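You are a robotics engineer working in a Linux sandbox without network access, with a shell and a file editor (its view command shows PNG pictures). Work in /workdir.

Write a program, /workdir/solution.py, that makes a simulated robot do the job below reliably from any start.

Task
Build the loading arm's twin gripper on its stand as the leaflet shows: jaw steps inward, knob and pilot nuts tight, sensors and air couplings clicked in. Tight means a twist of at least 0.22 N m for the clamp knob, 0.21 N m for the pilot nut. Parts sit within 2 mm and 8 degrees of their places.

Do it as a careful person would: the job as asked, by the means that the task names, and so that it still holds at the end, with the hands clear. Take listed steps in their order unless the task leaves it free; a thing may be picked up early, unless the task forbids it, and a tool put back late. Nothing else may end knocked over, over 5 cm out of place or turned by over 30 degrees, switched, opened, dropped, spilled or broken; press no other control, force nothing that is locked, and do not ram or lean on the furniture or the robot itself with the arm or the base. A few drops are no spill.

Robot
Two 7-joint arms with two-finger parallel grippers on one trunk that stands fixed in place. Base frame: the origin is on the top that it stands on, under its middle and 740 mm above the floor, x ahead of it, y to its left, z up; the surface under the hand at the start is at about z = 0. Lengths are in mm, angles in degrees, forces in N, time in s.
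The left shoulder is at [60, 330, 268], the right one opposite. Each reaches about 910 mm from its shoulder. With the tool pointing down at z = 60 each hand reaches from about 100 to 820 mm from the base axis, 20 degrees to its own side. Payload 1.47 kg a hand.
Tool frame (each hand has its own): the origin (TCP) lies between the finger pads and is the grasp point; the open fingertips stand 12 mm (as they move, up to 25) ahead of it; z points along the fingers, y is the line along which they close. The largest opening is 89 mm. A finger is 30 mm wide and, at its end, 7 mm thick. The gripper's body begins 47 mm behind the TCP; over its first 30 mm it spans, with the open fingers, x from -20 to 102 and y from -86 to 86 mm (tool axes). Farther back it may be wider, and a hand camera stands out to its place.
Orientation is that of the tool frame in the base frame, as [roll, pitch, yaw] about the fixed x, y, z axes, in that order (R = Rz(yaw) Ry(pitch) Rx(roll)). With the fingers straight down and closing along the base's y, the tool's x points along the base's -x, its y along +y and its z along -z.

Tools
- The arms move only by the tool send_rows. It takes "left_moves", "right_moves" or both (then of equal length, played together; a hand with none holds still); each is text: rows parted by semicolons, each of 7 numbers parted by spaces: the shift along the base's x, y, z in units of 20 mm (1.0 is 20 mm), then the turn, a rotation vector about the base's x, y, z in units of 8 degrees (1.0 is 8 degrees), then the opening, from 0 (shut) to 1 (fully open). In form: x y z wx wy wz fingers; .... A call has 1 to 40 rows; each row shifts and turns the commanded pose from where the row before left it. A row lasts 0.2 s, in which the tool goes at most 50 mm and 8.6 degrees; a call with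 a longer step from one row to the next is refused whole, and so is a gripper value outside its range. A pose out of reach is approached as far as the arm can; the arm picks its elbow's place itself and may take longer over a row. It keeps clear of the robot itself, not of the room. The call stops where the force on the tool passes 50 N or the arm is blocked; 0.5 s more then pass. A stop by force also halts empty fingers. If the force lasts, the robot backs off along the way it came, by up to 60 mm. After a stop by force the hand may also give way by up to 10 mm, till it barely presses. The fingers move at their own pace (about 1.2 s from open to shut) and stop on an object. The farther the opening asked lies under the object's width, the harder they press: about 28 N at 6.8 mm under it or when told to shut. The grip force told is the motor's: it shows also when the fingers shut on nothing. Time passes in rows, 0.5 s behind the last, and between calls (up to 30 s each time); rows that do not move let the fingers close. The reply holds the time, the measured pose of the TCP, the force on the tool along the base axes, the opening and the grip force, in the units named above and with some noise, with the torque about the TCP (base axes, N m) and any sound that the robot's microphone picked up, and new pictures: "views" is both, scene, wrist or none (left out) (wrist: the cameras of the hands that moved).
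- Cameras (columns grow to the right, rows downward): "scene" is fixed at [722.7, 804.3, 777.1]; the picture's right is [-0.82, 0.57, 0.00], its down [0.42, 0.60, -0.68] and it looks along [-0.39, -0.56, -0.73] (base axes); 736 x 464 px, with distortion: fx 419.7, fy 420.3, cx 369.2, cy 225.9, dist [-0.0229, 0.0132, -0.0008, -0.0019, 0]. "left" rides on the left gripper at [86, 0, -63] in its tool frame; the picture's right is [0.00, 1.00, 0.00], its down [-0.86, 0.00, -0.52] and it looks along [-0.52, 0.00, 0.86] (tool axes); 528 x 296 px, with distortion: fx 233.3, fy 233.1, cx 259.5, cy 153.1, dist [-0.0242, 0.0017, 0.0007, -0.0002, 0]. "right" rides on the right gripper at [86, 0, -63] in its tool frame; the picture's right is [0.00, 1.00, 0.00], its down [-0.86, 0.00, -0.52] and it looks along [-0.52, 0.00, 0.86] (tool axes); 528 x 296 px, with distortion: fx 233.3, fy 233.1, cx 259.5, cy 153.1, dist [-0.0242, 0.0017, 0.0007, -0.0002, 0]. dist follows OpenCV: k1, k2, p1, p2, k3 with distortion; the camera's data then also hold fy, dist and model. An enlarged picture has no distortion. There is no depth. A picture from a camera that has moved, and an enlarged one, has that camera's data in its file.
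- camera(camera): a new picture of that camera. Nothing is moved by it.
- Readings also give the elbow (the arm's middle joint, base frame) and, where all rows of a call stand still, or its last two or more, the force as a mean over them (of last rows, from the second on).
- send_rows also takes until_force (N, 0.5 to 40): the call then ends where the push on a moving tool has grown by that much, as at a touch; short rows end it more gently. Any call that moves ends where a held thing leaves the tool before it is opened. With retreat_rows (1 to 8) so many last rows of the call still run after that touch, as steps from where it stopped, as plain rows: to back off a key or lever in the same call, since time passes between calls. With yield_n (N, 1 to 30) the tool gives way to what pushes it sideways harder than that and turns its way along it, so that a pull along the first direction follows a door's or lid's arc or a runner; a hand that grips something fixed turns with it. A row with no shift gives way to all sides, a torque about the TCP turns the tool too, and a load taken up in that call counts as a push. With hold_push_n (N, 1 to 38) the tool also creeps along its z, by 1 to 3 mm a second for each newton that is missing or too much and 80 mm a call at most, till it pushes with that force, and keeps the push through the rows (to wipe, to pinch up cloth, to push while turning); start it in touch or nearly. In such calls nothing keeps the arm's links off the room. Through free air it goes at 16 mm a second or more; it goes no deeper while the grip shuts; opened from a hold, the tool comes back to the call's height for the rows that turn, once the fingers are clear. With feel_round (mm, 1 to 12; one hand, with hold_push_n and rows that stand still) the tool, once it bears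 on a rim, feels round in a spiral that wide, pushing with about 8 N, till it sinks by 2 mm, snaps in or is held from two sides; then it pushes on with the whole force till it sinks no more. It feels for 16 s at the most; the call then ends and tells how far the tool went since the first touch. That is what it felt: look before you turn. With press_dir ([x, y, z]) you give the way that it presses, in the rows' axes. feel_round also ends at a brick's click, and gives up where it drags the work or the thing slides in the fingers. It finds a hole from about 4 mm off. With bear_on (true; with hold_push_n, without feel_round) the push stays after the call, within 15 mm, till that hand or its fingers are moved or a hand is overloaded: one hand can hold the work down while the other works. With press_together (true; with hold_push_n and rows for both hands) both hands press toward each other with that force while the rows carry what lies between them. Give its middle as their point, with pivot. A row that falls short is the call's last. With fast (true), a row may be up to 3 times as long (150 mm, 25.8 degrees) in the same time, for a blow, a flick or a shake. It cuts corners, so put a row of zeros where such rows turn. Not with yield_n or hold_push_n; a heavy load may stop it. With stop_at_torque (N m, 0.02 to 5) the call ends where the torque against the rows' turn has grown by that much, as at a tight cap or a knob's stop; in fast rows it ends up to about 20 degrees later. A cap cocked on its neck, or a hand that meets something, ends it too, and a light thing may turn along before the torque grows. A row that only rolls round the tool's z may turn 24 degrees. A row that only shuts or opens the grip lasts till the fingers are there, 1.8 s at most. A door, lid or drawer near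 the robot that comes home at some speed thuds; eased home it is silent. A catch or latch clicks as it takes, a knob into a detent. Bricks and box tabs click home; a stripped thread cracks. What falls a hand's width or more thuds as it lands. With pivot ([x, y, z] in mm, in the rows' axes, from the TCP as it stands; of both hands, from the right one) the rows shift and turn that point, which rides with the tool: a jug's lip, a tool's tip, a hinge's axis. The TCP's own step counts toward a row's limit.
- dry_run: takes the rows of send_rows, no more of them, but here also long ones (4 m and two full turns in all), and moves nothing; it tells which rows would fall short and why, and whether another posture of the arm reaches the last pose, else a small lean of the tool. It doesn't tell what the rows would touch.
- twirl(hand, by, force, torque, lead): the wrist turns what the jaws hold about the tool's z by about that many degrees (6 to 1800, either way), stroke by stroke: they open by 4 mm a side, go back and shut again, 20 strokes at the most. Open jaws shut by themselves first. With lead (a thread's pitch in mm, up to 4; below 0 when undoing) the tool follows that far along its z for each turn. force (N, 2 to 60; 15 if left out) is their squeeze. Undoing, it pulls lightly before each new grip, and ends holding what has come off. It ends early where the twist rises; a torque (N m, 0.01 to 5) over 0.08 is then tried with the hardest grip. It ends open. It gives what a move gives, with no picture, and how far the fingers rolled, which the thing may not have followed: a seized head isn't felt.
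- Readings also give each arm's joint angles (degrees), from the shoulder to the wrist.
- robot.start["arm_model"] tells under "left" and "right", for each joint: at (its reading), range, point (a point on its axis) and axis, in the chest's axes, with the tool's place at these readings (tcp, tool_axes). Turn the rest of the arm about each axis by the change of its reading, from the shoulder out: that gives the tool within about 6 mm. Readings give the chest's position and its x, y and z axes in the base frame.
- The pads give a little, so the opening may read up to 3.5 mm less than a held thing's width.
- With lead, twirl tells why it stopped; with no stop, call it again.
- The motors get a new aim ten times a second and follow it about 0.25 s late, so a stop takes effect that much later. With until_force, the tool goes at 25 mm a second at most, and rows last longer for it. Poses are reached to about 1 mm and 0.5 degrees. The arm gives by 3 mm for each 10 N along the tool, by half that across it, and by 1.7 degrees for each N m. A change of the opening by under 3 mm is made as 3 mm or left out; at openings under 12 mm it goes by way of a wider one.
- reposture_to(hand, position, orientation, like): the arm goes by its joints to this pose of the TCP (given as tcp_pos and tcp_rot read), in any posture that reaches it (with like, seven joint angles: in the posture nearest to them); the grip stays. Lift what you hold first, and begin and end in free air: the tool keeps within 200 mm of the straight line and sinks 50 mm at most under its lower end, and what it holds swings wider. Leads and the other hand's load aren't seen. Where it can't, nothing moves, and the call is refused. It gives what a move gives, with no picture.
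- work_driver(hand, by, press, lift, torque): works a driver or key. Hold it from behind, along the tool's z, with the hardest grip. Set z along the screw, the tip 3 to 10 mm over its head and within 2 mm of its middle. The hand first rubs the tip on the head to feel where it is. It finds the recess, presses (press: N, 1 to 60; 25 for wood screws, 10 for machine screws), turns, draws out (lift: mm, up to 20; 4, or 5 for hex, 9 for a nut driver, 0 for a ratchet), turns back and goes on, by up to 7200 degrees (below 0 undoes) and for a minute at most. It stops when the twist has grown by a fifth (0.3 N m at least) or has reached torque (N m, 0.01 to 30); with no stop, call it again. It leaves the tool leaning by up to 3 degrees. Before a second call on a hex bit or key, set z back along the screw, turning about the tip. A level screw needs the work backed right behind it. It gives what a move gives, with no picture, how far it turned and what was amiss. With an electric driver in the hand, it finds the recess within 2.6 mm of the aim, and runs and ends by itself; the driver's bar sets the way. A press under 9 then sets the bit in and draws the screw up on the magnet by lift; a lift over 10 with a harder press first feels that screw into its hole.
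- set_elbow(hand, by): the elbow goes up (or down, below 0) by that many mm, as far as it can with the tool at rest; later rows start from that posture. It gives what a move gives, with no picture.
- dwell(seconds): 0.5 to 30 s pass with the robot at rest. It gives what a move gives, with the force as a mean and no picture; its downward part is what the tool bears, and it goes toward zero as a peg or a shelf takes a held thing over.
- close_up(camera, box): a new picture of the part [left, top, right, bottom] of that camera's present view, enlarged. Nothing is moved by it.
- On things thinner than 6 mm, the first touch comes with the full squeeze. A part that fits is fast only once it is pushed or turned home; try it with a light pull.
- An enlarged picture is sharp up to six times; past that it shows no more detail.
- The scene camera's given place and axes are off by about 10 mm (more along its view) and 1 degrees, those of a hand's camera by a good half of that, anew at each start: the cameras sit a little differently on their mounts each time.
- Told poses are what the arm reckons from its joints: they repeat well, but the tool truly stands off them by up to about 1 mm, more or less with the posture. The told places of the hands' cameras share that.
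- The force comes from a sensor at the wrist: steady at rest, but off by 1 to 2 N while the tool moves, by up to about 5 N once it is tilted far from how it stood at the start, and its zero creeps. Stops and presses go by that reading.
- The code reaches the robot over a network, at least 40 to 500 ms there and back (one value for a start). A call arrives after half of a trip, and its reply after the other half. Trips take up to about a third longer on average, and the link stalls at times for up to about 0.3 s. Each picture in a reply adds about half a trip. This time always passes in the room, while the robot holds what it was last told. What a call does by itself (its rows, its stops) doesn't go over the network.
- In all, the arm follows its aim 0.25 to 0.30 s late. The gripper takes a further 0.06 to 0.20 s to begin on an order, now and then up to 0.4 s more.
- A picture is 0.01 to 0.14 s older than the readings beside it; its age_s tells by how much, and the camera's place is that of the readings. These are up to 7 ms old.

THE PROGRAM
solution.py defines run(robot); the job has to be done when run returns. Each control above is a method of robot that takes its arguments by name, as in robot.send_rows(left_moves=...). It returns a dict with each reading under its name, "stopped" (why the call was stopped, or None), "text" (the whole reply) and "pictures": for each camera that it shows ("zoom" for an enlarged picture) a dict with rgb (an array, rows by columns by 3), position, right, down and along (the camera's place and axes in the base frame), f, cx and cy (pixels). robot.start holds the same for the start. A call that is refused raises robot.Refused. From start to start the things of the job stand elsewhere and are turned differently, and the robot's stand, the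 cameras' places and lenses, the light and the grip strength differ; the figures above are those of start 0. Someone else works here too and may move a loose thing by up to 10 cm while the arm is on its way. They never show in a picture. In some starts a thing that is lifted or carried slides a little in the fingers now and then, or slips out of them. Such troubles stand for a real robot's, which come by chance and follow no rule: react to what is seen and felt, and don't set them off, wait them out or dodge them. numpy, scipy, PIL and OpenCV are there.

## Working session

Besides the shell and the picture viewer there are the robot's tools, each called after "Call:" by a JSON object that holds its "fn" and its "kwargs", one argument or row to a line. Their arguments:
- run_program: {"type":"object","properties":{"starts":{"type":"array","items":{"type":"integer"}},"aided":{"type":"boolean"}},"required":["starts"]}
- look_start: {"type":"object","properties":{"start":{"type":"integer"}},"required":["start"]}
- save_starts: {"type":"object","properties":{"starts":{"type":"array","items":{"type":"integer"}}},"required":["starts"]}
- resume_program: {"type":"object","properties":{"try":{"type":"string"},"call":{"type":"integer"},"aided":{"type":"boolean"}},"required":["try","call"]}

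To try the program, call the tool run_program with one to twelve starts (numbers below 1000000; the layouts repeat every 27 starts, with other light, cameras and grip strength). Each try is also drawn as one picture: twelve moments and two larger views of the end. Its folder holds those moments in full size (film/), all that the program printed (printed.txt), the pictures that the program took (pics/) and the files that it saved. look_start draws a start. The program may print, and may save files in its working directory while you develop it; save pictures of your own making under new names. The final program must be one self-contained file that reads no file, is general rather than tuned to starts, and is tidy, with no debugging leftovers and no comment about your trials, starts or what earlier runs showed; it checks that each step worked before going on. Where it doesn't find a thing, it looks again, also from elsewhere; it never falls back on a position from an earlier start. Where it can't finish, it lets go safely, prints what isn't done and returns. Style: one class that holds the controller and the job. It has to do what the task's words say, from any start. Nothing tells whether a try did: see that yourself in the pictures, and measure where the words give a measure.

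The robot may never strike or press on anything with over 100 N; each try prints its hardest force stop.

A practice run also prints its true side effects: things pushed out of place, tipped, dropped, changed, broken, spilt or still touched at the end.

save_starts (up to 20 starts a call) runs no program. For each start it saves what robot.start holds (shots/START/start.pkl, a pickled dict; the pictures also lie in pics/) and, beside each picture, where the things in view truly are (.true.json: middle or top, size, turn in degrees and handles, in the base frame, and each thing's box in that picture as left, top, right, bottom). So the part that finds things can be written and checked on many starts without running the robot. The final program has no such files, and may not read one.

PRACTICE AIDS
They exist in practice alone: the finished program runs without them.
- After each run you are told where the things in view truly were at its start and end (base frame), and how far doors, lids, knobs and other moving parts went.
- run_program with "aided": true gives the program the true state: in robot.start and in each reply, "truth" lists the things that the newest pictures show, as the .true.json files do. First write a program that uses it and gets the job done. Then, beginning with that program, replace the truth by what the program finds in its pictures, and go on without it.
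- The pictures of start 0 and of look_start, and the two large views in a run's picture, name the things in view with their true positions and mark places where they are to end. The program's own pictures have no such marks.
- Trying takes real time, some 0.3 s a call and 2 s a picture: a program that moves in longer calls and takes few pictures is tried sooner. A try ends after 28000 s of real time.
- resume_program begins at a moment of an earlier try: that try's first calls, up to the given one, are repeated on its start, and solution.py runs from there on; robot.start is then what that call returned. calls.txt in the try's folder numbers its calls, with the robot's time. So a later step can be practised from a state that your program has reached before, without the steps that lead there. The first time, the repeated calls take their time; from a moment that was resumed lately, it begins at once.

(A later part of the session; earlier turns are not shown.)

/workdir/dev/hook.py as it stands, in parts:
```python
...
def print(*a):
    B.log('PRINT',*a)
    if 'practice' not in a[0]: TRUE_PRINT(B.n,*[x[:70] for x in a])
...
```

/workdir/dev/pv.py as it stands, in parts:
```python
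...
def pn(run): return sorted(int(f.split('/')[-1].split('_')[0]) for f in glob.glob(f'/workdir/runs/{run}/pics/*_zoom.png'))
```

Call:
{"fn": "run_program", "kwargs": {
  "starts": [49,50,53,35,42,43,39,33,28,45,47,52]
}}

```text
start 49: the program ran to its end; ended at 2231 s after 803 calls; force stops 0; side effects: none; picture: runs/029_start49/film.png
truly, at the start (base frame, mm): carrier bar middle [410.0, 250.0, 55.0], turned -90.0 degrees; gripper body middle [168.0, 496.0, 18.0], turned -162.0 degrees; wedge piston middle [364.0, 443.0, 23.0], turned -170.0 degrees; jaw cover middle [70.0, 613.0, 12.0], turned -177.0 degrees; stepped jaw middle [304.0, 60.0, 15.0], turned -113.0 degrees; stepped jaw middle [535.0, -2.0, 15.0], turned -57.0 degrees; stepped jaw middle [408.0, -3.0, 15.0], turned -60.0 degrees; gripper body middle [359.0, 571.0, 18.0], turned -145.0 degrees; wedge piston middle [317.0, 448.0, 23.0], turned 87.0 degrees; jaw cover middle [462.0, 471.0, 12.0], turned 100.0 degrees; stepped jaw middle [334.0, 103.0, 15.0], turned -116.0 degrees; stepped jaw middle [188.0, 214.0, 15.0], turned -33.0 degrees; stepped jaw middle [427.0, -155.0, 15.0], turned -20.0 degrees; clamp knob middle [604.0, -31.0, 16.0], turned 22.0 degrees; jaw sensor middle [200.0, 56.0, 7.0], turned 159.0 degrees; air coupling middle [555.0, -215.0, 8.0], turned -69.0 degrees
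truly, at the end (base frame, mm): carrier bar middle [270.0, 250.0, 71.0], turned -90.0 degrees; gripper body middle [269.0, 162.0, 58.0], turned 150.0 degrees; wedge piston middle [270.0, 165.0, 75.0], turned 151.0 degrees; jaw cover middle [271.0, 165.0, 88.0], turned 123.0 degrees; stepped jaw middle [295.0, 335.0, 81.0], turned 0.0 degrees; stepped jaw middle [258.0, 186.0, 81.0], turned 120.0 degrees; stepped jaw middle [295.0, 164.0, 81.0], turned 0.0 degrees; gripper body middle [268.0, 333.0, 58.0], turned 150.0 degrees; wedge piston middle [270.0, 335.0, 75.0], turned 87.0 degrees; jaw cover middle [271.0, 335.0, 88.0], turned 114.0 degrees; stepped jaw middle [257.0, 313.0, 81.0], turned -119.0 degrees; stepped jaw middle [257.0, 142.0, 81.0], turned -119.0 degrees; stepped jaw middle [257.0, 357.0, 81.0], turned 120.0 degrees; clamp knob middle [270.0, 250.0, 56.0], turned 90.0 degrees; pilot nut middle [270.0, 165.0, 111.0], turned 176.0 degrees; jaw sensor middle [285.0, 396.0, 52.0], turned -11.0 degrees
Setback: the jaw has slid in the fingers.
Setback: the jaw has slid in the fingers.
Setback: the nut slipped out of the fingers.
Setback: the coupling slipped out of the fingers.
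Setback: the sensor slipped out of the fingers.
The twin gripper is built.

start 50: the program ran to its end; ended at 1717 s after 507 calls; force stops 0; side effects: none; picture: runs/029_start50/film.png
truly, at the start (base frame, mm): carrier bar middle [410.0, 250.0, 55.0], turned -90.0 degrees; gripper body middle [193.0, 492.0, 18.0], turned 108.0 degrees; wedge piston middle [439.0, 605.0, 23.0], turned 14.0 degrees; jaw cover middle [276.0, 645.0, 12.0], turned -11.0 degrees; stepped jaw middle [417.0, -111.0, 15.0], turned 163.0 degrees; stepped jaw middle [340.0, 67.0, 15.0], turned -165.0 degrees; stepped jaw middle [255.0, -246.0, 15.0], turned 51.0 degrees; gripper body middle [22.0, 559.0, 18.0], turned 61.0 degrees; wedge piston middle [194.0, 633.0, 23.0], turned -34.0 degrees; jaw cover middle [312.0, 504.0, 12.0], turned 42.0 degrees; stepped jaw middle [467.0, 320.0, 15.0], turned 99.0 degrees; stepped jaw middle [524.0, -82.0, 15.0], turned -172.0 degrees; stepped jaw middle [351.0, -243.0, 15.0], turned -118.0 degrees; clamp knob middle [473.0, -113.0, 16.0], turned -80.0 degrees; pilot nut middle [572.0, -141.0, 11.0], turned 64.0 degrees; jaw sensor middle [216.0, 67.0, 7.0], turned -174.0 degrees
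truly, at the end (base frame, mm): carrier bar middle [270.0, 250.0, 71.0], turned -90.0 degrees; gripper body middle [269.0, 167.0, 58.0], turned 30.0 degrees; wedge piston middle [271.0, 335.0, 75.0], turned 21.0 degrees; jaw cover middle [271.0, 164.0, 88.0], turned -72.0 degrees; stepped jaw middle [259.0, 313.0, 81.0], turned -119.0 degrees; stepped jaw middle [296.0, 335.0, 81.0], turned 0.0 degrees; stepped jaw middle [258.0, 143.0, 81.0], turned -119.0 degrees; gripper body middle [273.0, 335.0, 58.0], turned -90.0 degrees; wedge piston middle [271.0, 165.0, 75.0], turned -78.0 degrees; jaw cover middle [271.0, 335.0, 88.0], turned 12.0 degrees; stepped jaw middle [258.0, 357.0, 81.0], turned 120.0 degrees; stepped jaw middle [258.0, 186.0, 81.0], turned 120.0 degrees; stepped jaw middle [296.0, 165.0, 81.0], turned 0.0 degrees; clamp knob middle [270.0, 250.0, 56.0], turned 10.0 degrees; pilot nut middle [270.0, 165.0, 111.0], turned -139.0 degrees; jaw sensor middle [285.0, 104.0, 52.0], turned -56.0 degrees
The twin gripper is built.

start 53: the program ran to its end; ended at 2267 s after 821 calls; force stops 0; side effects: none; picture: runs/029_start53/film.png
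truly, at the start (base frame, mm): carrier bar middle [467.0, 170.0, 55.0], turned -135.0 degrees; gripper body middle [692.0, 607.0, 18.0], turned -147.0 degrees; wedge piston middle [729.0, 431.0, 23.0], turned -4.0 degrees; jaw cover middle [344.0, 494.0, 12.0], turned 134.0 degrees; stepped jaw middle [286.0, 392.0, 15.0], turned 50.0 degrees; gripper body middle [588.0, 354.0, 18.0], turned -36.0 degrees; wedge piston middle [518.0, 409.0, 23.0], turned 5.0 degrees; jaw cover middle [745.0, 290.0, 12.0], turned 5.0 degrees; stepped jaw middle [303.0, 354.0, 15.0], turned -102.0 degrees; stepped jaw middle [404.0, 14.0, 15.0], turned 115.0 degrees; stepped jaw middle [108.0, 212.0, 15.0], turned -36.0 degrees; clamp knob middle [328.0, -132.0, 16.0], turned -65.0 degrees; pilot nut middle [158.0, 264.0, 11.0], turned 75.0 degrees; jaw sensor middle [329.0, -20.0, 7.0], turned -96.0 degrees; pilot nut middle [236.0, -72.0, 11.0], turned -142.0 degrees; jaw sensor middle [258.0, 293.0, 7.0], turned -42.0 degrees
truly, at the end (base frame, mm): carrier bar middle [368.0, 269.0, 71.0], turned -135.0 degrees; gripper body middle [310.0, 207.0, 58.0], turned -135.0 degrees; wedge piston middle [308.0, 208.0, 75.0], turned -79.0 degrees; jaw cover middle [429.0, 328.0, 88.0], turned 103.0 degrees; stepped jaw middle [446.0, 311.0, 81.0], turned -45.0 degrees; stepped jaw middle [284.0, 202.0, 81.0], turned -165.0 degrees; stepped jaw middle [404.0, 322.0, 81.0], turned -165.0 degrees; gripper body middle [429.0, 331.0, 58.0], turned -15.0 degrees; wedge piston middle [428.0, 329.0, 75.0], turned 52.0 degrees; jaw cover middle [308.0, 208.0, 88.0], turned 2.0 degrees; stepped jaw middle [435.0, 353.0, 81.0], turned 75.0 degrees; stepped jaw middle [325.0, 191.0, 81.0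], turned -45.0 degrees; stepped jaw middle [315.0, 233.0, 81.0], turned 75.0 degrees; clamp knob middle [368.0, 269.0, 56.0], turned 172.0 degrees; pilot nut middle [308.0, 209.0, 111.0], turned -175.0 degrees; jaw sensor middle [275.0, 155.0, 52.0], turned -34.0 degrees
Setback: the piston slipped out of the fingers.
Setback: the jaw slipped out of the fingers.
Setback: the jaw slipped out of the fingers.
Setback: the jaw slipped out of the fingers.
Setback: the jaw slipped out of the fingers.
Setback: the jaw slipped out of the fingers.
The twin gripper is built.

start 35: the program ran to its end; ended at 2033 s after 621 calls; force stops 0; side effects: none; picture: runs/029_start35/film.png
truly, at the start (base frame, mm): carrier bar middle [440.0, 223.0, 50.0], turned 45.0 degrees; gripper body middle [383.0, 620.0, 18.0], turned -83.0 degrees; wedge piston middle [481.0, 522.0, 23.0], turned 73.0 degrees; jaw cover middle [677.0, 459.0, 12.0], turned -23.0 degrees; stepped jaw middle [365.0, 378.0, 15.0], turned 35.0 degrees; stepped jaw middle [282.0, 4.0, 15.0], turned -109.0 degrees; gripper body middle [517.0, 441.0, 18.0], turned 86.0 degrees; wedge piston middle [617.0, 288.0, 23.0], turned 122.0 degrees; jaw cover middle [231.0, 476.0, 12.0], turned 70.0 degrees; stepped jaw middle [447.0, 93.0, 15.0], turned 18.0 degrees; clamp knob middle [127.0, 102.0, 16.0], turned -126.0 degrees; pilot nut middle [514.0, 124.0, 11.0], turned 43.0 degrees; jaw sensor middle [156.0, -8.0, 7.0], turned -73.0 degrees; air coupling middle [144.0, -178.0, 8.0], turned -48.0 degrees; pilot nut middle [173.0, -105.0, 11.0], turned -163.0 degrees; jaw sensor middle [293.0, -149.0, 7.0], turned -63.0 degrees
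truly, at the end (base frame, mm): carrier bar middle [333.0, 233.0, 71.0], turned -135.0 degrees; gripper body middle [274.0, 171.0, 58.0], turned -135.0 degrees; wedge piston middle [273.0, 173.0, 75.0], turned 38.0 degrees; jaw cover middle [393.0, 294.0, 88.0], turned -83.0 degrees; stepped jaw middle [411.0, 276.0, 81.0], turned -46.0 degrees; stepped jaw middle [290.0, 155.0, 81.0], turned -46.0 degrees; stepped jaw middle [368.0, 287.0, 81.0], turned -165.0 degrees; gripper body middle [390.0, 293.0, 58.0], turned 105.0 degrees; wedge piston middle [393.0, 294.0, 75.0], turned 165.0 degrees; jaw cover middle [273.0, 173.0, 88.0], turned 72.0 degrees; stepped jaw middle [248.0, 166.0, 81.0], turned -165.0 degrees; stepped jaw middle [279.0, 197.0, 81.0], turned 75.0 degrees; stepped jaw middle [400.0, 318.0, 81.0], turned 74.0 degrees; clamp knob middle [332.0, 233.0, 56.0], turned 64.0 degrees; pilot nut middle [393.0, 294.0, 111.0], turned 159.0 degrees; jaw sensor middle [446.0, 326.0, 52.0], turned -31.0 degrees
The twin gripper is built.

start 42: the program ran to its end; ended at 1691 s after 595 calls; force stops 0; side effects: none; picture: runs/029_start42/film.png
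truly, at the start (base frame, mm): carrier bar middle [467.0, -170.0, 55.0], turned -45.0 degrees; gripper body middle [71.0, -150.0, 18.0], turned 14.0 degrees; wedge piston middle [178.0, -67.0, 23.0], turned 35.0 degrees; jaw cover middle [291.0, 69.0, 12.0], turned -115.0 degrees; stepped jaw middle [637.0, -495.0, 15.0], turned -88.0 degrees; stepped jaw middle [506.0, -458.0, 15.0], turned -118.0 degrees; stepped jaw middle [708.0, -351.0, 15.0], turned -63.0 degrees; gripper body middle [183.0, -255.0, 18.0], turned -50.0 degrees; wedge piston middle [219.0, 81.0, 23.0], turned -148.0 degrees; jaw cover middle [259.0, -88.0, 12.0], turned -149.0 degrees; stepped jaw middle [294.0, -512.0, 15.0], turned -176.0 degrees; stepped jaw middle [447.0, -438.0, 15.0], turned -136.0 degrees; stepped jaw middle [548.0, -379.0, 15.0], turned -66.0 degrees; clamp knob middle [731.0, -297.0, 16.0], turned -57.0 degrees; pilot nut middle [357.0, -460.0, 11.0], turned 134.0 degrees; jaw sensor middle [472.0, -83.0, 7.0], turned -140.0 degrees
truly, at the end (base frame, mm): carrier bar middle [368.0, -269.0, 71.0], turned -45.0 degrees; gripper body middle [310.0, -207.0, 58.0], turned -45.0 degrees; jaw cover middle [429.0, -328.0, 88.0], turned -102.0 degrees; stepped jaw middle [435.0, -353.0, 81.0], turned -75.0 degrees; stepped jaw middle [404.0, -322.0, 81.0], turned 165.0 degrees; stepped jaw middle [446.0, -311.0, 81.0], turned 45.0 degrees; gripper body middle [430.0, -327.0, 58.0], turned -45.0 degrees; jaw cover middle [309.0, -208.0, 88.0], turned -179.0 degrees; stepped jaw middle [315.0, -232.0, 81.0], turned -75.0 degrees; stepped jaw middle [284.0, -202.0, 81.0], turned 165.0 degrees; stepped jaw middle [326.0, -190.0, 81.0], turned 45.0 degrees; clamp knob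 middle [368.0, -269.0, 56.0], turned 107.0 degrees; pilot nut middle [308.0, -208.0, 111.0], turned -63.0 degrees; jaw sensor middle [482.0, -361.0, 52.0], turned 34.0 degrees; air coupling middle [461.0, -382.0, 49.0], turned -79.0 degrees; pilot nut middle [428.0, -329.0, 111.0], turned -47.0 degrees
Setback: the jaw stands proud of its seat.
The twin gripper is built.

start 43: the program ran to its end; ended at 1806 s after 598 calls; force stops 0; side effects: none; picture: runs/029_start43/film.png
truly, at the start (base frame, mm): carrier bar middle [502.0, 134.0, 55.0], turned -135.0 degrees; gripper body middle [460.0, 518.0, 18.0], turned -86.0 degrees; wedge piston middle [762.0, 317.0, 23.0], turned 179.0 degrees; jaw cover middle [579.0, 393.0, 12.0], turned -68.0 degrees; stepped jaw middle [369.0, -169.0, 15.0], turned 34.0 degrees; stepped jaw middle [296.0, -187.0, 15.0], turned 28.0 degrees; stepped jaw middle [93.0, 192.0, 15.0], turned 30.0 degrees; gripper body middle [754.0, 451.0, 18.0], turned 41.0 degrees; wedge piston middle [672.0, 420.0, 23.0], turned -64.0 degrees; jaw cover middle [655.0, 487.0, 12.0], turned -62.0 degrees; stepped jaw middle [496.0, 214.0, 15.0], turned 83.0 degrees; stepped jaw middle [236.0, -186.0, 15.0], turned 80.0 degrees; stepped jaw middle [281.0, 38.0, 15.0], turned -68.0 degrees; clamp knob middle [87.0, -210.0, 16.0], turned -158.0 degrees; pilot nut middle [215.0, 164.0, 11.0], turned -91.0 degrees; jaw sensor middle [273.0, -125.0, 7.0], turned -110.0 degrees
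truly, at the end (base frame, mm): carrier bar middle [403.0, 233.0, 71.0], turned -135.0 degrees; gripper body middle [465.0, 291.0, 58.0], turned -135.0 degrees; wedge piston middle [343.0, 173.0, 75.0], turned 150.0 degrees; jaw cover middle [464.0, 293.0, 88.0], turned -97.0 degrees; stepped jaw middle [470.0, 318.0, 81.0], turned 75.0 degrees; stepped jaw middle [361.0, 155.0, 81.0], turned -45.0 degrees; stepped jaw middle [319.0, 167.0, 81.0], turned -165.0 degrees; gripper body middle [341.0, 172.0, 58.0], turned 104.0 degrees; wedge piston middle [464.0, 293.0, 75.0], turned -77.0 degrees; jaw cover middle [344.0, 172.0, 88.0], turned -61.0 degrees; stepped jaw middle [482.0, 275.0, 81.0], turned -44.0 degrees; stepped jaw middle [350.0, 197.0, 81.0], turned 74.0 degrees; pilot nut middle [463.0, 293.0, 111.0], turned -147.0 degrees; air coupling middle [290.0, 141.0, 49.0], turned -102.0 degrees; pilot nut middle [343.0, 173.0, 111.0], turned -19.0 degrees; jaw sensor middle [311.0, 119.0, 52.0], turned -56.0 degrees
Setback: the coupling has not clicked in.
Setback: the coupling has not clicked in.
The twin gripper is built.

start 39: the program ran to its end; ended at 1961 s after 689 calls; force stops 0; side effects: none; picture: runs/029_start39/film.png
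truly, at the start (base frame, mm): carrier bar middle [502.0, 134.0, 55.0], turned -135.0 degrees; gripper body middle [804.0, 422.0, 18.0], turned 12.0 degrees; wedge piston middle [337.0, 417.0, 23.0], turned 77.0 degrees; jaw cover middle [724.0, 481.0, 12.0], turned -173.0 degrees; stepped jaw middle [200.0, -162.0, 15.0], turned 62.0 degrees; stepped jaw middle [342.0, -15.0, 15.0], turned -172.0 degrees; stepped jaw middle [390.0, 116.0, 15.0], turned 120.0 degrees; gripper body middle [720.0, 345.0, 18.0], turned 2.0 degrees; wedge piston middle [440.0, 387.0, 23.0], turned 131.0 degrees; jaw cover middle [625.0, 385.0, 12.0], turned -107.0 degrees; stepped jaw middle [388.0, 342.0, 15.0], turned 30.0 degrees; stepped jaw middle [210.0, 335.0, 15.0], turned -80.0 degrees; stepped jaw middle [280.0, 245.0, 15.0], turned 140.0 degrees; clamp knob middle [432.0, -181.0, 16.0], turned 141.0 degrees; pilot nut middle [317.0, 277.0, 11.0], turned -152.0 degrees; jaw sensor middle [347.0, 76.0, 7.0], turned -60.0 degrees
truly, at the end (base frame, mm): carrier bar middle [403.0, 233.0, 71.0], turned -135.0 degrees; gripper body middle [343.0, 176.0, 58.0], turned -16.0 degrees; wedge piston middle [343.0, 173.0, 75.0], turned 38.0 degrees; jaw cover middle [343.0, 172.0, 88.0], turned -174.0 degrees; stepped jaw middle [439.0, 287.0, 81.0], turned -165.0 degrees; stepped jaw middle [349.0, 197.0, 81.0], turned 74.0 degrees; stepped jaw middle [481.0, 276.0, 81.0], turned -45.0 degrees; gripper body middle [464.0, 296.0, 58.0], turned -15.0 degrees; wedge piston middle [464.0, 293.0, 75.0], turned 111.0 degrees; jaw cover middle [464.0, 293.0, 88.0], turned -121.0 degrees; stepped jaw middle [360.0, 155.0, 81.0], turned -45.0 degrees; stepped jaw middle [319.0, 167.0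, 81.0], turned -165.0 degrees; stepped jaw middle [470.0, 318.0, 81.0], turned 75.0 degrees; clamp knob middle [403.0, 233.0, 56.0], turned 58.0 degrees; pilot nut middle [463.0, 293.0, 111.0], turned 17.0 degrees; jaw sensor middle [517.0, 325.0, 52.0], turned -10.0 degrees
Setback: the bar slipped out of the fingers.
Setback: the fingers do not get round the nut as planned.
Setback: the nut has slid in the fingers.
Setback: the coupling slipped out of the fingers.
The twin gripper is built.

start 33: the program ran to its end; ended at 1876 s after 654 calls; force stops 0; side effects: none; picture: runs/029_start33/film.png
truly, at the start (base frame, mm): carrier bar middle [467.0, 170.0, 55.0], turned -135.0 degrees; gripper body middle [270.0, 408.0, 18.0], turned 176.0 degrees; wedge piston middle [557.0, 511.0, 23.0], turned 118.0 degrees; jaw cover middle [633.0, 493.0, 12.0], turned 55.0 degrees; stepped jaw middle [301.0, -220.0, 15.0], turned 177.0 degrees; stepped jaw middle [343.0, -177.0, 15.0], turned -138.0 degrees; stepped jaw middle [237.0, 122.0, 15.0], turned -101.0 degrees; gripper body middle [458.0, 446.0, 18.0], turned -100.0 degrees; wedge piston middle [531.0, 372.0, 23.0], turned 53.0 degrees; jaw cover middle [797.0, 271.0, 12.0], turned 2.0 degrees; stepped jaw middle [329.0, 123.0, 15.0], turned -123.0 degrees; stepped jaw middle [438.0, 217.0, 15.0], turned -153.0 degrees; stepped jaw middle [218.0, 23.0, 15.0], turned -123.0 degrees; clamp knob middle [331.0, -20.0, 16.0], turned 105.0 degrees; pilot nut middle [474.0, 86.0, 11.0], turned -25.0 degrees; jaw sensor middle [507.0, 280.0, 7.0], turned -69.0 degrees
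truly, at the end (base frame, mm): carrier bar middle [368.0, 269.0, 71.0], turned -135.0 degrees; gripper body middle [430.0, 327.0, 58.0], turned -135.0 degrees; wedge piston middle [428.0, 329.0, 75.0], turned -158.0 degrees; jaw cover middle [429.0, 329.0, 88.0], turned 101.0 degrees; stepped jaw middle [314.0, 233.0, 81.0], turned 75.0 degrees; stepped jaw middle [326.0, 191.0, 81.0], turned -46.0 degrees; stepped jaw middle [435.0, 353.0, 81.0], turned 75.0 degrees; gripper body middle [306.0, 208.0, 58.0], turned 105.0 degrees; wedge piston middle [308.0, 208.0, 75.0], turned -23.0 degrees; jaw cover middle [309.0, 209.0, 88.0], turned -8.0 degrees; stepped jaw middle [404.0, 322.0, 81.0], turned -166.0 degrees; stepped jaw middle [446.0, 311.0, 81.0], turned -46.0 degrees; stepped jaw middle [284.0, 202.0, 81.0], turned -165.0 degrees; clamp knob middle [368.0, 269.0, 56.0], turned -13.0 degrees; pilot nut middle [428.0, 329.0, 111.0], turned 154.0 degrees; jaw sensor middle [275.0, 155.0, 52.0], turned -53.0 degrees
Setback: the body stands proud of its seat.
Setback: the body has slid in the fingers.
Setback: the jaw stands proud of its seat.
Setback: the sensor slipped out of the fingers.
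The twin gripper is built.

start 28: the program ran to its end; ended at 1965 s after 606 calls; force stops 0; side effects: none; picture: runs/029_start28/film.png
truly, at the start (base frame, mm): carrier bar middle [467.0, -99.0, 55.0], turned -45.0 degrees; gripper body middle [191.0, -232.0, 18.0], turned 136.0 degrees; jaw cover middle [166.0, 228.0, 12.0], turned -146.0 degrees; stepped jaw middle [887.0, -317.0, 15.0], turned 146.0 degrees; stepped jaw middle [563.0, -448.0, 15.0], turned -135.0 degrees; stepped jaw middle [831.0, -354.0, 15.0], turned 3.0 degrees; gripper body middle [271.0, 46.0, 18.0], turned -6.0 degrees; wedge piston middle [160.0, -23.0, 23.0], turned 81.0 degrees; jaw cover middle [128.0, -130.0, 12.0], turned 28.0 degrees; stepped jaw middle [770.0, -156.0, 15.0], turned -95.0 degrees; stepped jaw middle [357.0, -337.0, 15.0], turned 48.0 degrees; stepped jaw middle [675.0, -186.0, 15.0], turned -51.0 degrees; clamp knob middle [697.0, -326.0, 16.0], turned 45.0 degrees; pilot nut middle [295.0, -313.0, 11.0], turned 33.0 degrees; jaw sensor middle [670.0, -249.0, 7.0], turned -9.0 degrees; air coupling middle [781.0, -364.0, 8.0], turned 86.0 degrees
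truly, at the end (base frame, mm): carrier bar middle [368.0, -198.0, 71.0], turned -45.0 degrees; gripper body middle [429.0, -261.0, 58.0], turned -165.0 degrees; wedge piston middle [428.0, -258.0, 75.0], turned 108.0 degrees; jaw cover middle [309.0, -137.0, 88.0], turned -116.0 degrees; stepped jaw middle [435.0, -283.0, 81.0], turned -75.0 degrees; stepped jaw middle [284.0, -131.0, 81.0], turned 165.0 degrees; stepped jaw middle [446.0, -241.0, 81.0], turned 44.0 degrees; gripper body middle [310.0, -136.0, 58.0], turned -45.0 degrees; wedge piston middle [308.0, -138.0, 75.0], turned 68.0 degrees; jaw cover middle [429.0, -258.0, 88.0], turned 43.0 degrees; stepped jaw middle [404.0, -252.0, 81.0], turned 165.0 degrees; stepped jaw middle [315.0, -161.0, 81.0], turned -75.0 degrees; stepped jaw middle [326.0, -120.0, 81.0], turned 45.0 degrees; clamp knob middle [368.0, -198.0, 56.0], turned -159.0 degrees; pilot nut middle [308.0, -138.0, 111.0], turned -170.0 degrees; jaw sensor middle [275.0, -84.0, 52.0], turned 34.0 degrees
The twin gripper is built.

start 45: the program ran to its end; ended at 2098 s after 707 calls; force stops 0; side effects: none; picture: runs/029_start45/film.png
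truly, at the start (base frame, mm): carrier bar middle [483.0, 226.0, 55.0], turned -150.0 degrees; gripper body middle [751.0, 289.0, 18.0], turned 146.0 degrees; wedge piston middle [289.0, 460.0, 23.0], turned -113.0 degrees; jaw cover middle [455.0, 614.0, 12.0], turned 120.0 degrees; stepped jaw middle [290.0, 338.0, 15.0], turned 73.0 degrees; stepped jaw middle [320.0, 98.0, 15.0], turned 152.0 degrees; stepped jaw middle [328.0, 42.0, 15.0], turned 150.0 degrees; gripper body middle [618.0, 604.0, 18.0], turned 45.0 degrees; wedge piston middle [393.0, 392.0, 23.0], turned 24.0 degrees; jaw cover middle [694.0, 493.0, 12.0], turned 126.0 degrees; stepped jaw middle [294.0, -6.0, 15.0], turned 154.0 degrees; stepped jaw middle [449.0, 41.0, 15.0], turned -145.0 degrees; stepped jaw middle [41.0, 79.0, 15.0], turned -170.0 degrees; clamp knob middle [186.0, 361.0, 16.0], turned -76.0 degrees; pilot nut middle [270.0, -57.0, 11.0], turned 127.0 degrees; jaw sensor middle [170.0, 191.0, 7.0], turned 147.0 degrees
truly, at the end (base frame, mm): carrier bar middle [368.0, 269.0, 71.0], turned -135.0 degrees; gripper body middle [426.0, 328.0, 58.0], turned 105.0 degrees; jaw cover middle [429.0, 329.0, 88.0], turned 91.0 degrees; stepped jaw middle [435.0, 353.0, 81.0], turned 75.0 degrees; stepped jaw middle [446.0, 311.0, 81.0], turned -45.0 degrees; stepped jaw middle [325.0, 191.0, 81.0], turned -45.0 degrees; gripper body middle [305.0, 208.0, 58.0], turned 105.0 degrees; wedge piston middle [308.0, 209.0, 75.0], turned -7.0 degrees; jaw cover middle [308.0, 209.0, 88.0], turned 125.0 degrees; stepped jaw middle [314.0, 232.0, 81.0], turned 75.0 degrees; stepped jaw middle [405.0, 322.0, 81.0], turned -165.0 degrees; stepped jaw middle [284.0, 202.0, 81.0],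 turned -165.0 degrees; clamp knob middle [368.0, 269.0, 56.0], turned 36.0 degrees; pilot nut middle [428.0, 329.0, 111.0], turned -41.0 degrees; jaw sensor middle [482.0, 361.0, 52.0], turned -11.0 degrees; air coupling middle [254.0, 177.0, 49.0], turned -77.0 degrees
Setback: the jaw has slid in the fingers.
Setback: the jaw has slid in the fingers.
Setback: the jaw slipped out of the fingers.
Setback: the jaw slipped out of the fingers.
The twin gripper is built.

start 47: the program ran to its end; ended at 2011 s after 703 calls; force stops 0; side effects: none; picture: runs/029_start47/film.png
truly, at the start (base frame, mm): carrier bar middle [467.0, 170.0, 55.0], turned -135.0 degrees; gripper body middle [714.0, 414.0, 18.0], turned 58.0 degrees; wedge piston middle [441.0, 454.0, 23.0], turned -122.0 degrees; jaw cover middle [614.0, 347.0, 12.0], turned 0.0 degrees; stepped jaw middle [342.0, 12.0, 15.0], turned -146.0 degrees; stepped jaw middle [280.0, 349.0, 15.0], turned -147.0 degrees; stepped jaw middle [49.0, -70.0, 15.0], turned -51.0 degrees; gripper body middle [342.0, 430.0, 18.0], turned -27.0 degrees; wedge piston middle [509.0, 404.0, 23.0], turned 166.0 degrees; jaw cover middle [785.0, 320.0, 12.0], turned -54.0 degrees; stepped jaw middle [290.0, -26.0, 15.0], turned -94.0 degrees; stepped jaw middle [149.0, 118.0, 15.0], turned -118.0 degrees; stepped jaw middle [259.0, 77.0, 15.0], turned 41.0 degrees; clamp knob middle [230.0, -54.0, 16.0], turned -136.0 degrees; pilot nut middle [369.0, -180.0, 11.0], turned -83.0 degrees; jaw sensor middle [161.0, -28.0, 7.0], turned -50.0 degrees
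truly, at the end (base frame, mm): carrier bar middle [368.0, 269.0, 71.0], turned -135.0 degrees; gripper body middle [308.0, 211.0, 58.0], turned -15.0 degrees; wedge piston middle [308.0, 208.0, 75.0], turned -148.0 degrees; jaw cover middle [428.0, 328.0, 88.0], turned -30.0 degrees; stepped jaw middle [404.0, 323.0, 81.0], turned -165.0 degrees; stepped jaw middle [284.0, 201.0, 81.0], turned -165.0 degrees; stepped jaw middle [314.0, 232.0, 81.0], turned 75.0 degrees; gripper body middle [429.0, 331.0, 58.0], turned -15.0 degrees; wedge piston middle [428.0, 329.0, 75.0], turned -157.0 degrees; jaw cover middle [307.0, 208.0, 88.0], turned -59.0 degrees; stepped jaw middle [434.0, 353.0, 81.0], turned 75.0 degrees; stepped jaw middle [446.0, 311.0, 81.0], turned -45.0 degrees; stepped jaw middle [325.0, 191.0, 81.0], turned -46.0 degrees; clamp knob middle [368.0, 269.0, 56.0], turned 55.0 degrees; pilot nut middle [428.0, 329.0, 111.0], turned 108.0 degrees; jaw sensor middle [275.0, 154.0, 52.0], turned -35.0 degrees
Setback: the jaw has slid in the fingers.
Setback: the jaw stands proud of its seat.
Setback: the jaw has slid in the fingers.
Setback: the sensor has slid in the fingers.
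Setback: the sensor cannot be set down as planned.
The twin gripper is built.

start 52: the program ran to its end; ended at 2537 s after 922 calls; force stops 0; side effects: none; picture: runs/029_start52/film.png
truly, at the start (base frame, mm): carrier bar middle [467.0, 170.0, 55.0], turned -135.0 degrees; gripper body middle [768.0, 467.0, 18.0], turned -75.0 degrees; wedge piston middle [655.0, 383.0, 23.0], turned -35.0 degrees; jaw cover middle [589.0, 629.0, 12.0], turned -89.0 degrees; stepped jaw middle [273.0, 410.0, 15.0], turned 19.0 degrees; stepped jaw middle [197.0, 149.0, 15.0], turned 174.0 degrees; gripper body middle [422.0, 657.0, 18.0], turned -145.0 degrees; wedge piston middle [809.0, 234.0, 23.0], turned 45.0 degrees; jaw cover middle [747.0, 296.0, 12.0], turned 43.0 degrees; stepped jaw middle [351.0, -16.0, 15.0], turned -8.0 degrees; stepped jaw middle [141.0, 8.0, 15.0], turned -68.0 degrees; stepped jaw middle [327.0, 112.0, 15.0], turned 171.0 degrees; clamp knob middle [231.0, -68.0, 16.0], turned -92.0 degrees; pilot nut middle [330.0, -89.0, 11.0], turned 104.0 degrees; jaw sensor middle [408.0, -176.0, 7.0], turned -91.0 degrees; air coupling middle [372.0, 190.0, 11.0], turned -70.0 degrees
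truly, at the end (base frame, mm): carrier bar middle [368.0, 268.0, 71.0], turned -135.0 degrees; gripper body middle [308.0, 211.0, 58.0], turned -15.0 degrees; jaw cover middle [308.0, 208.0, 88.0], turned -89.0 degrees; stepped jaw middle [284.0, 202.0, 81.0], turned -165.0 degrees; stepped jaw middle [314.0, 233.0, 81.0], turned 75.0 degrees; stepped jaw middle [326.0, 191.0, 81.0], turned -45.0 degrees; gripper body middle [430.0, 327.0, 58.0], turned -135.0 degrees; jaw cover middle [429.0, 328.0, 88.0], turned 28.0 degrees; stepped jaw middle [404.0, 322.0, 81.0], turned -165.0 degrees; stepped jaw middle [446.0, 311.0, 81.0], turned -45.0 degrees; stepped jaw middle [435.0, 352.0, 81.0], turned 75.0 degrees; clamp knob middle [368.0, 269.0, 56.0], turned 76.0 degrees; pilot nut middle [428.0, 329.0, 111.0], turned -18.0 degrees; jaw sensor middle [481.0, 361.0, 52.0], turned -56.0 degrees; air coupling middle [460.0, 382.0, 49.0], turned 82.0 degrees; pilot nut middle [308.0, 208.0, 111.0], turned 80.0 degrees
Setback: the jaw slipped out of the fingers.
Setback: the jaw slipped out of the fingers.
Setback: the jaw slipped out of the fingers.
Setback: the jaw slipped out of the fingers.
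Setback: the fingers do not get round the nut as planned.
Setback: the coupling has not clicked in.
Setback: the sensor slipped out of the fingers.
Setback: the sensor has slid in the fingers.
Setback: the sensor cannot be set down as planned.
The twin gripper is built.
```

```bash
cd /workdir; cp solution.py solution_029.py; ls runs/029_start49 runs/029_start49/film | head -50; grep -n "twirl" runs/029_start49/calls.txt | cut -c1-260 | head; tail -3 runs/029_start49/calls.txt | cut -c1-300; cat dev/pv.py; cat dev/ps.py
```

```text
runs/029_start49:
calls.txt
film
film.png
pics
printed.txt
solution.py

runs/029_start49/film:
00_0s.png
01_38s.png
02_81s.png
03_170s.png
04_246s.png
05_505s.png
06_701s.png
07_969s.png
08_1278s.png
09_1686s.png
10_1978s.png
11_2231s.png
127:127 312.9 s twirl
129:129 379.2 s twirl
131:131 427.4 s twirl
489:489 1277.8 s twirl
491:491 1340.4 s twirl
493:493 1386.3 s twirl
528:528 1535.4 s twirl
530:530 1598.4 s twirl
532:532 1644.4 s twirl
801 2226.1 s send_rows
802 2227.3 s set_elbow
803 2231.1 s send_rows
# views of a plain run, from its pics folder
from vw import *
def pview(run,n,opening=88.8,mount=None):
    d=json.load(open(f'/workdir/runs/{run}/pics/{n:03d}_zoom.json'));d['rgb']=cv2.imread(f'/workdir/runs/{run}/pics/{n:03d}_zoom.png')[:,:,::-1].copy()
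    tool=camera_pose(d)@inverse(CAMERA_MOUNT)
    v=view_of(d,tool@(CAMERA_MOUNT if mount is None else mount),bounds(finger_solids(opening)+knuckle_solids(opening),tool));v.update(tool=tool,opening=opening,rgb=d['rgb']);return v
def pn(run): return sorted(int(f.split('/')[-1].split('_')[0]) for f in glob.glob(f'/workdir/runs/{run}/pics/*_zoom.png'))
import sys,cv2,numpy as np
from pv import pn
run,cols,sc=sys.argv[1],int(sys.argv[2]),float(sys.argv[3]);W=pn(run);ns=[]
for a in sys.argv[4:]:
    ns+=[n for n in W if int(a.split('..')[0])<=n<=int(a.split('..')[-1])]
ims=[]
for n in ns:
    im=cv2.resize(cv2.imread(f'/workdir/runs/{run}/pics/{n:03d}_zoom.png'),(int(528*sc),int(296*sc)),interpolation=cv2.INTER_AREA);cv2.putText(im,str(n),(2,13),0,.5,(0,0,255),2);ims.append(im)
while len(ims)%cols: ims.append(0*ims[0])
cv2.imwrite('/workdir/v/a.png',np.vstack([np.hstack(ims[i:i+cols]) for i in range(0,len(ims),cols)]))
```

View /workdir/runs/029_start52/film.png

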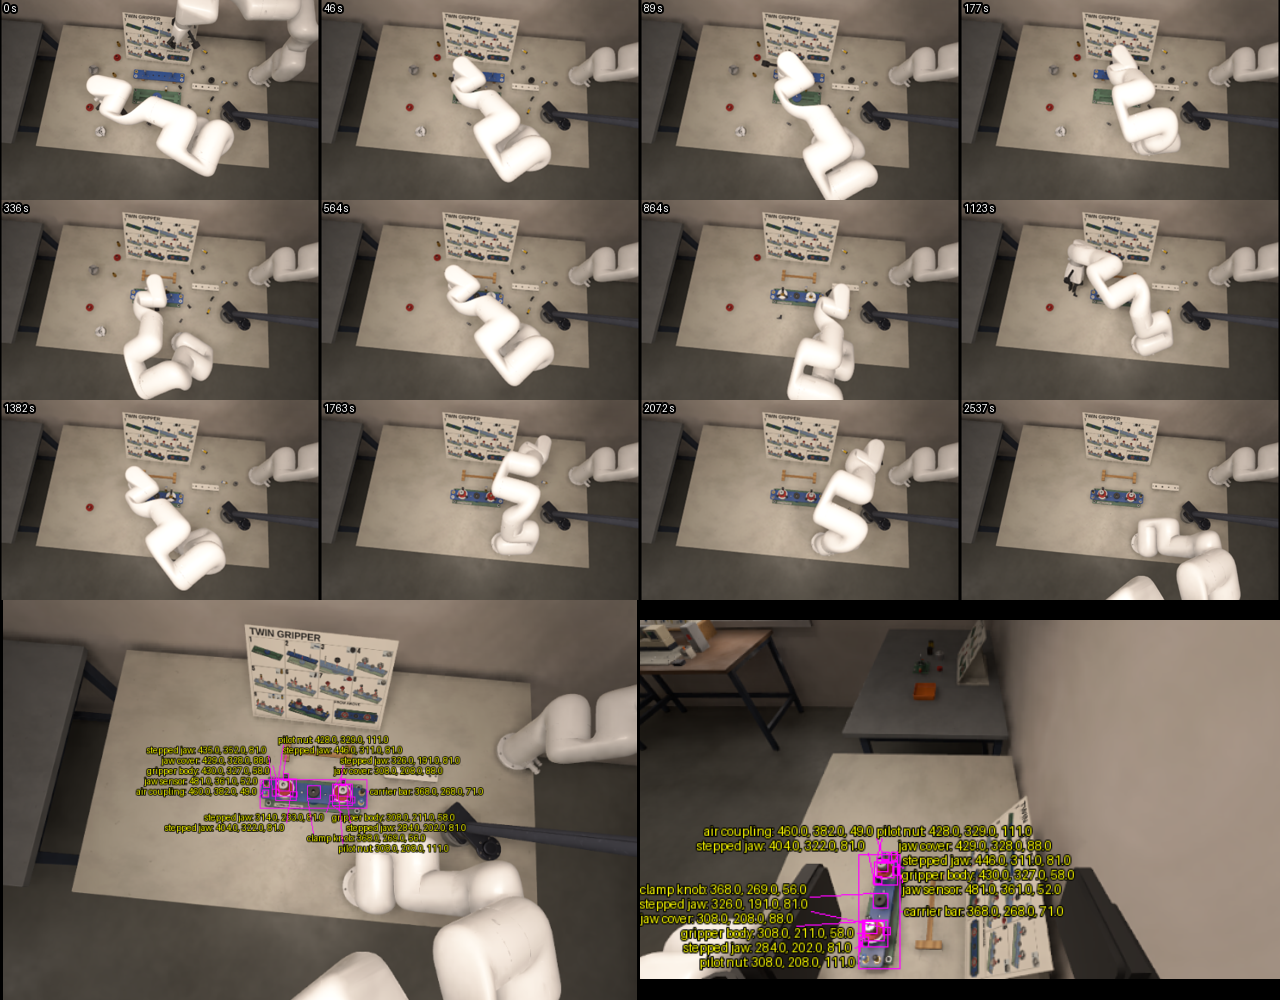

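```bash
cd /workdir && cat > /tmp/t3.py <<'E'
import cv2,glob,numpy as np
ims=[]
for s in (49,50,53,35,42,43,39,33,28,45,47,52):
    f=sorted(glob.glob(f'runs/029_start{s}/film/*.png'))[-1]
    im=cv2.imread(f);b,g,r=[im[:,:,i].astype(int) for i in range(3)]
    red=((r>1.7*g)&(r>1.7*b)&(r>70)).astype(np.uint8);blue=((b>1.35*r)&(b>g)&(b>50)).astype(np.uint8)
    sc=cv2.blur(blue.astype(np.float32),(61,61))*cv2.blur(red.astype(np.float32),(61,61))
    y,x=np.unravel_index(sc.argmax(),sc.shape)
    ys,xs=np.nonzero(blue[max(y-80,0):y+80,max(x-90,0):x+90]);
    y=int(np.median(ys))+max(y-80,0);x=int(np.median(xs))+max(x-90,0)
    p=cv2.copyMakeBorder(im,100,100,100,100,0)[y+100-70:y+100+60,x+100-85:x+100+85]
    p=cv2.resize(p,None,fx=2.6,fy=2.6,interpolation=cv2.INTER_CUBIC);p=(255*(p/255.)**.75).astype(np.uint8);cv2.putText(p,str(s),(3,18),0,.7,(0,0,255),2);ims.append(p)
print(im.shape)
cv2.imwrite('v/ends.png',np.vstack([np.hstack(ims[i:i+4]) for i in range(0,12,4)]))
E
./py /tmp/t3.py
```

```text
(400, 640, 3)
```

View /workdir/v/ends.png

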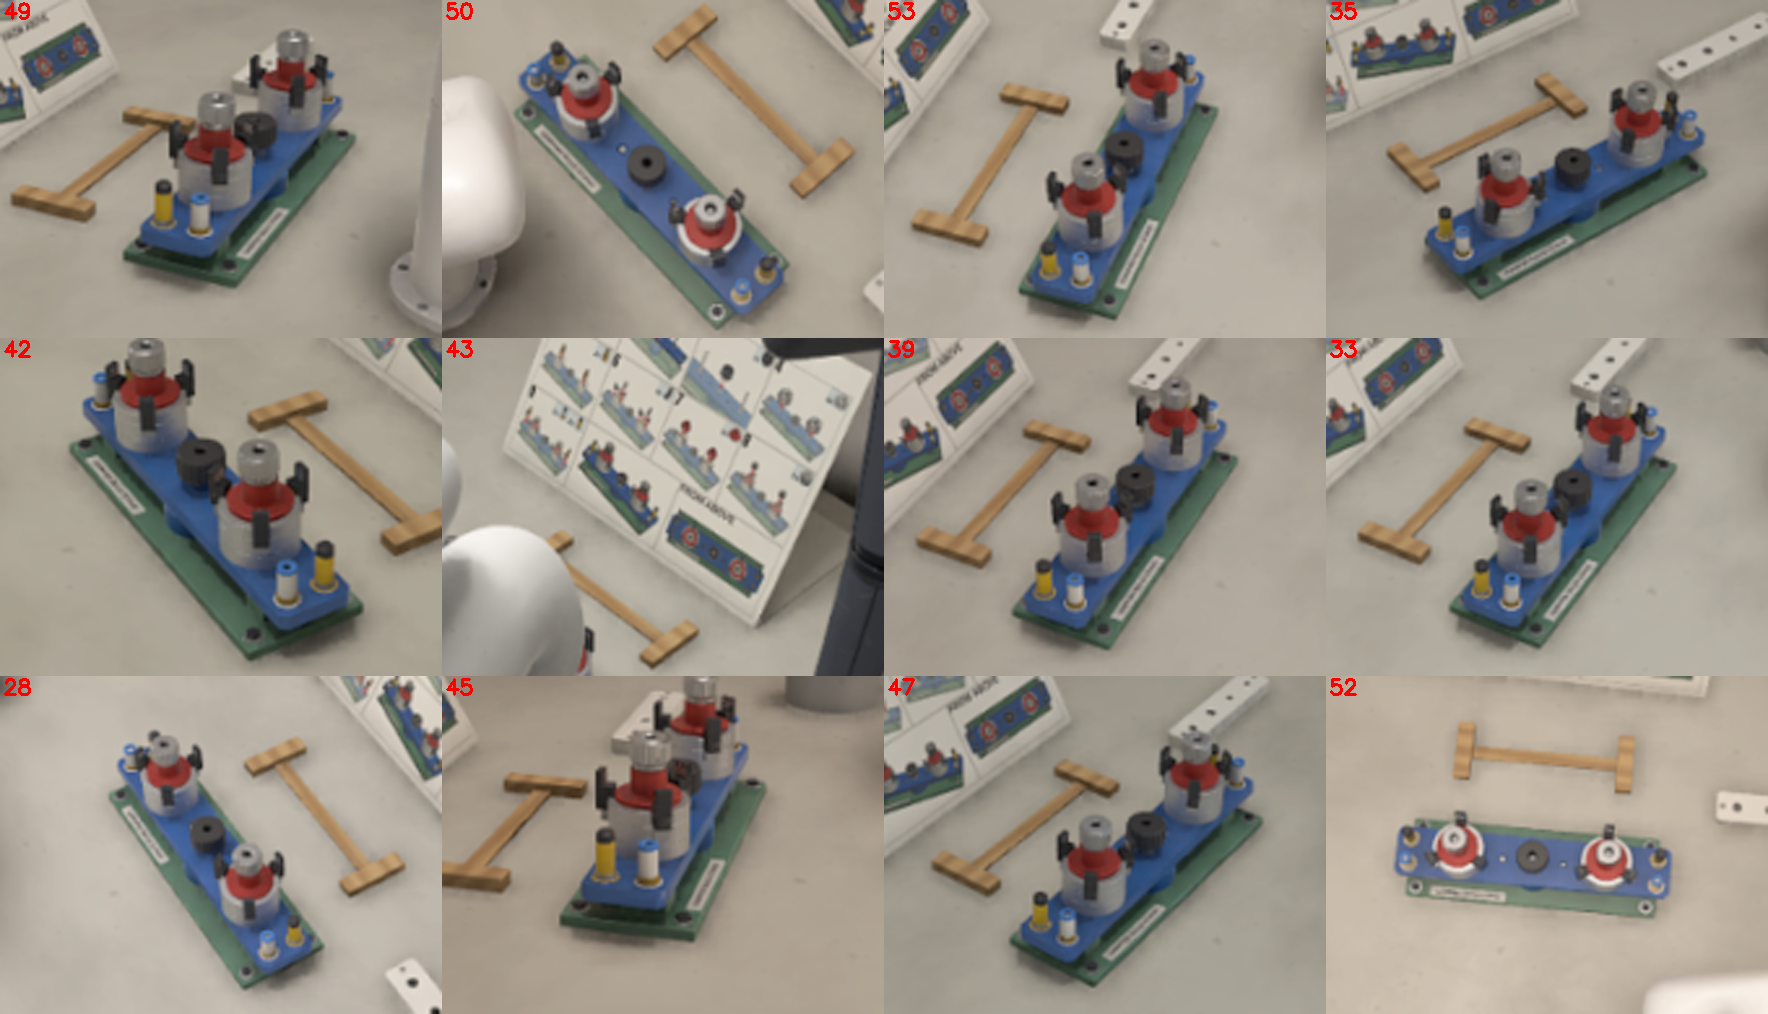

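```bash
cd /workdir && cat > /tmp/t4.py <<'E'
import cv2,glob,numpy as np
from pv import pn
ims=[]
for s in (49,50,53,35,42,43,39,33,28,45,47,52):
    run=f'029_start{s}'
    im=cv2.imread(f'runs/{run}/pics/{pn(run)[-1]:03d}_zoom.png');im=cv2.resize(im,(440,247),interpolation=cv2.INTER_AREA);cv2.putText(im,str(s),(3,18),0,.7,(0,0,255),2);ims.append(im)
cv2.imwrite('v/last.png',np.vstack([np.hstack(ims[i:i+4]) for i in range(0,12,4)]))
ims=[]
for s in (49,50,53,35,42,43,39,33,28,45,47,52):
    im=cv2.imread(f'runs/029_start{s}/film.png')[620:980,640:];im=cv2.resize(im,(440,247),interpolation=cv2.INTER_AREA);cv2.putText(im,str(s),(3,18),0,.7,(0,0,255),2);ims.append(im)
cv2.imwrite('v/last2.png',np.vstack([np.hstack(ims[i:i+4]) for i in range(0,12,4)]))
E
./py /tmp/t4.py
```

```text
(no output)
```

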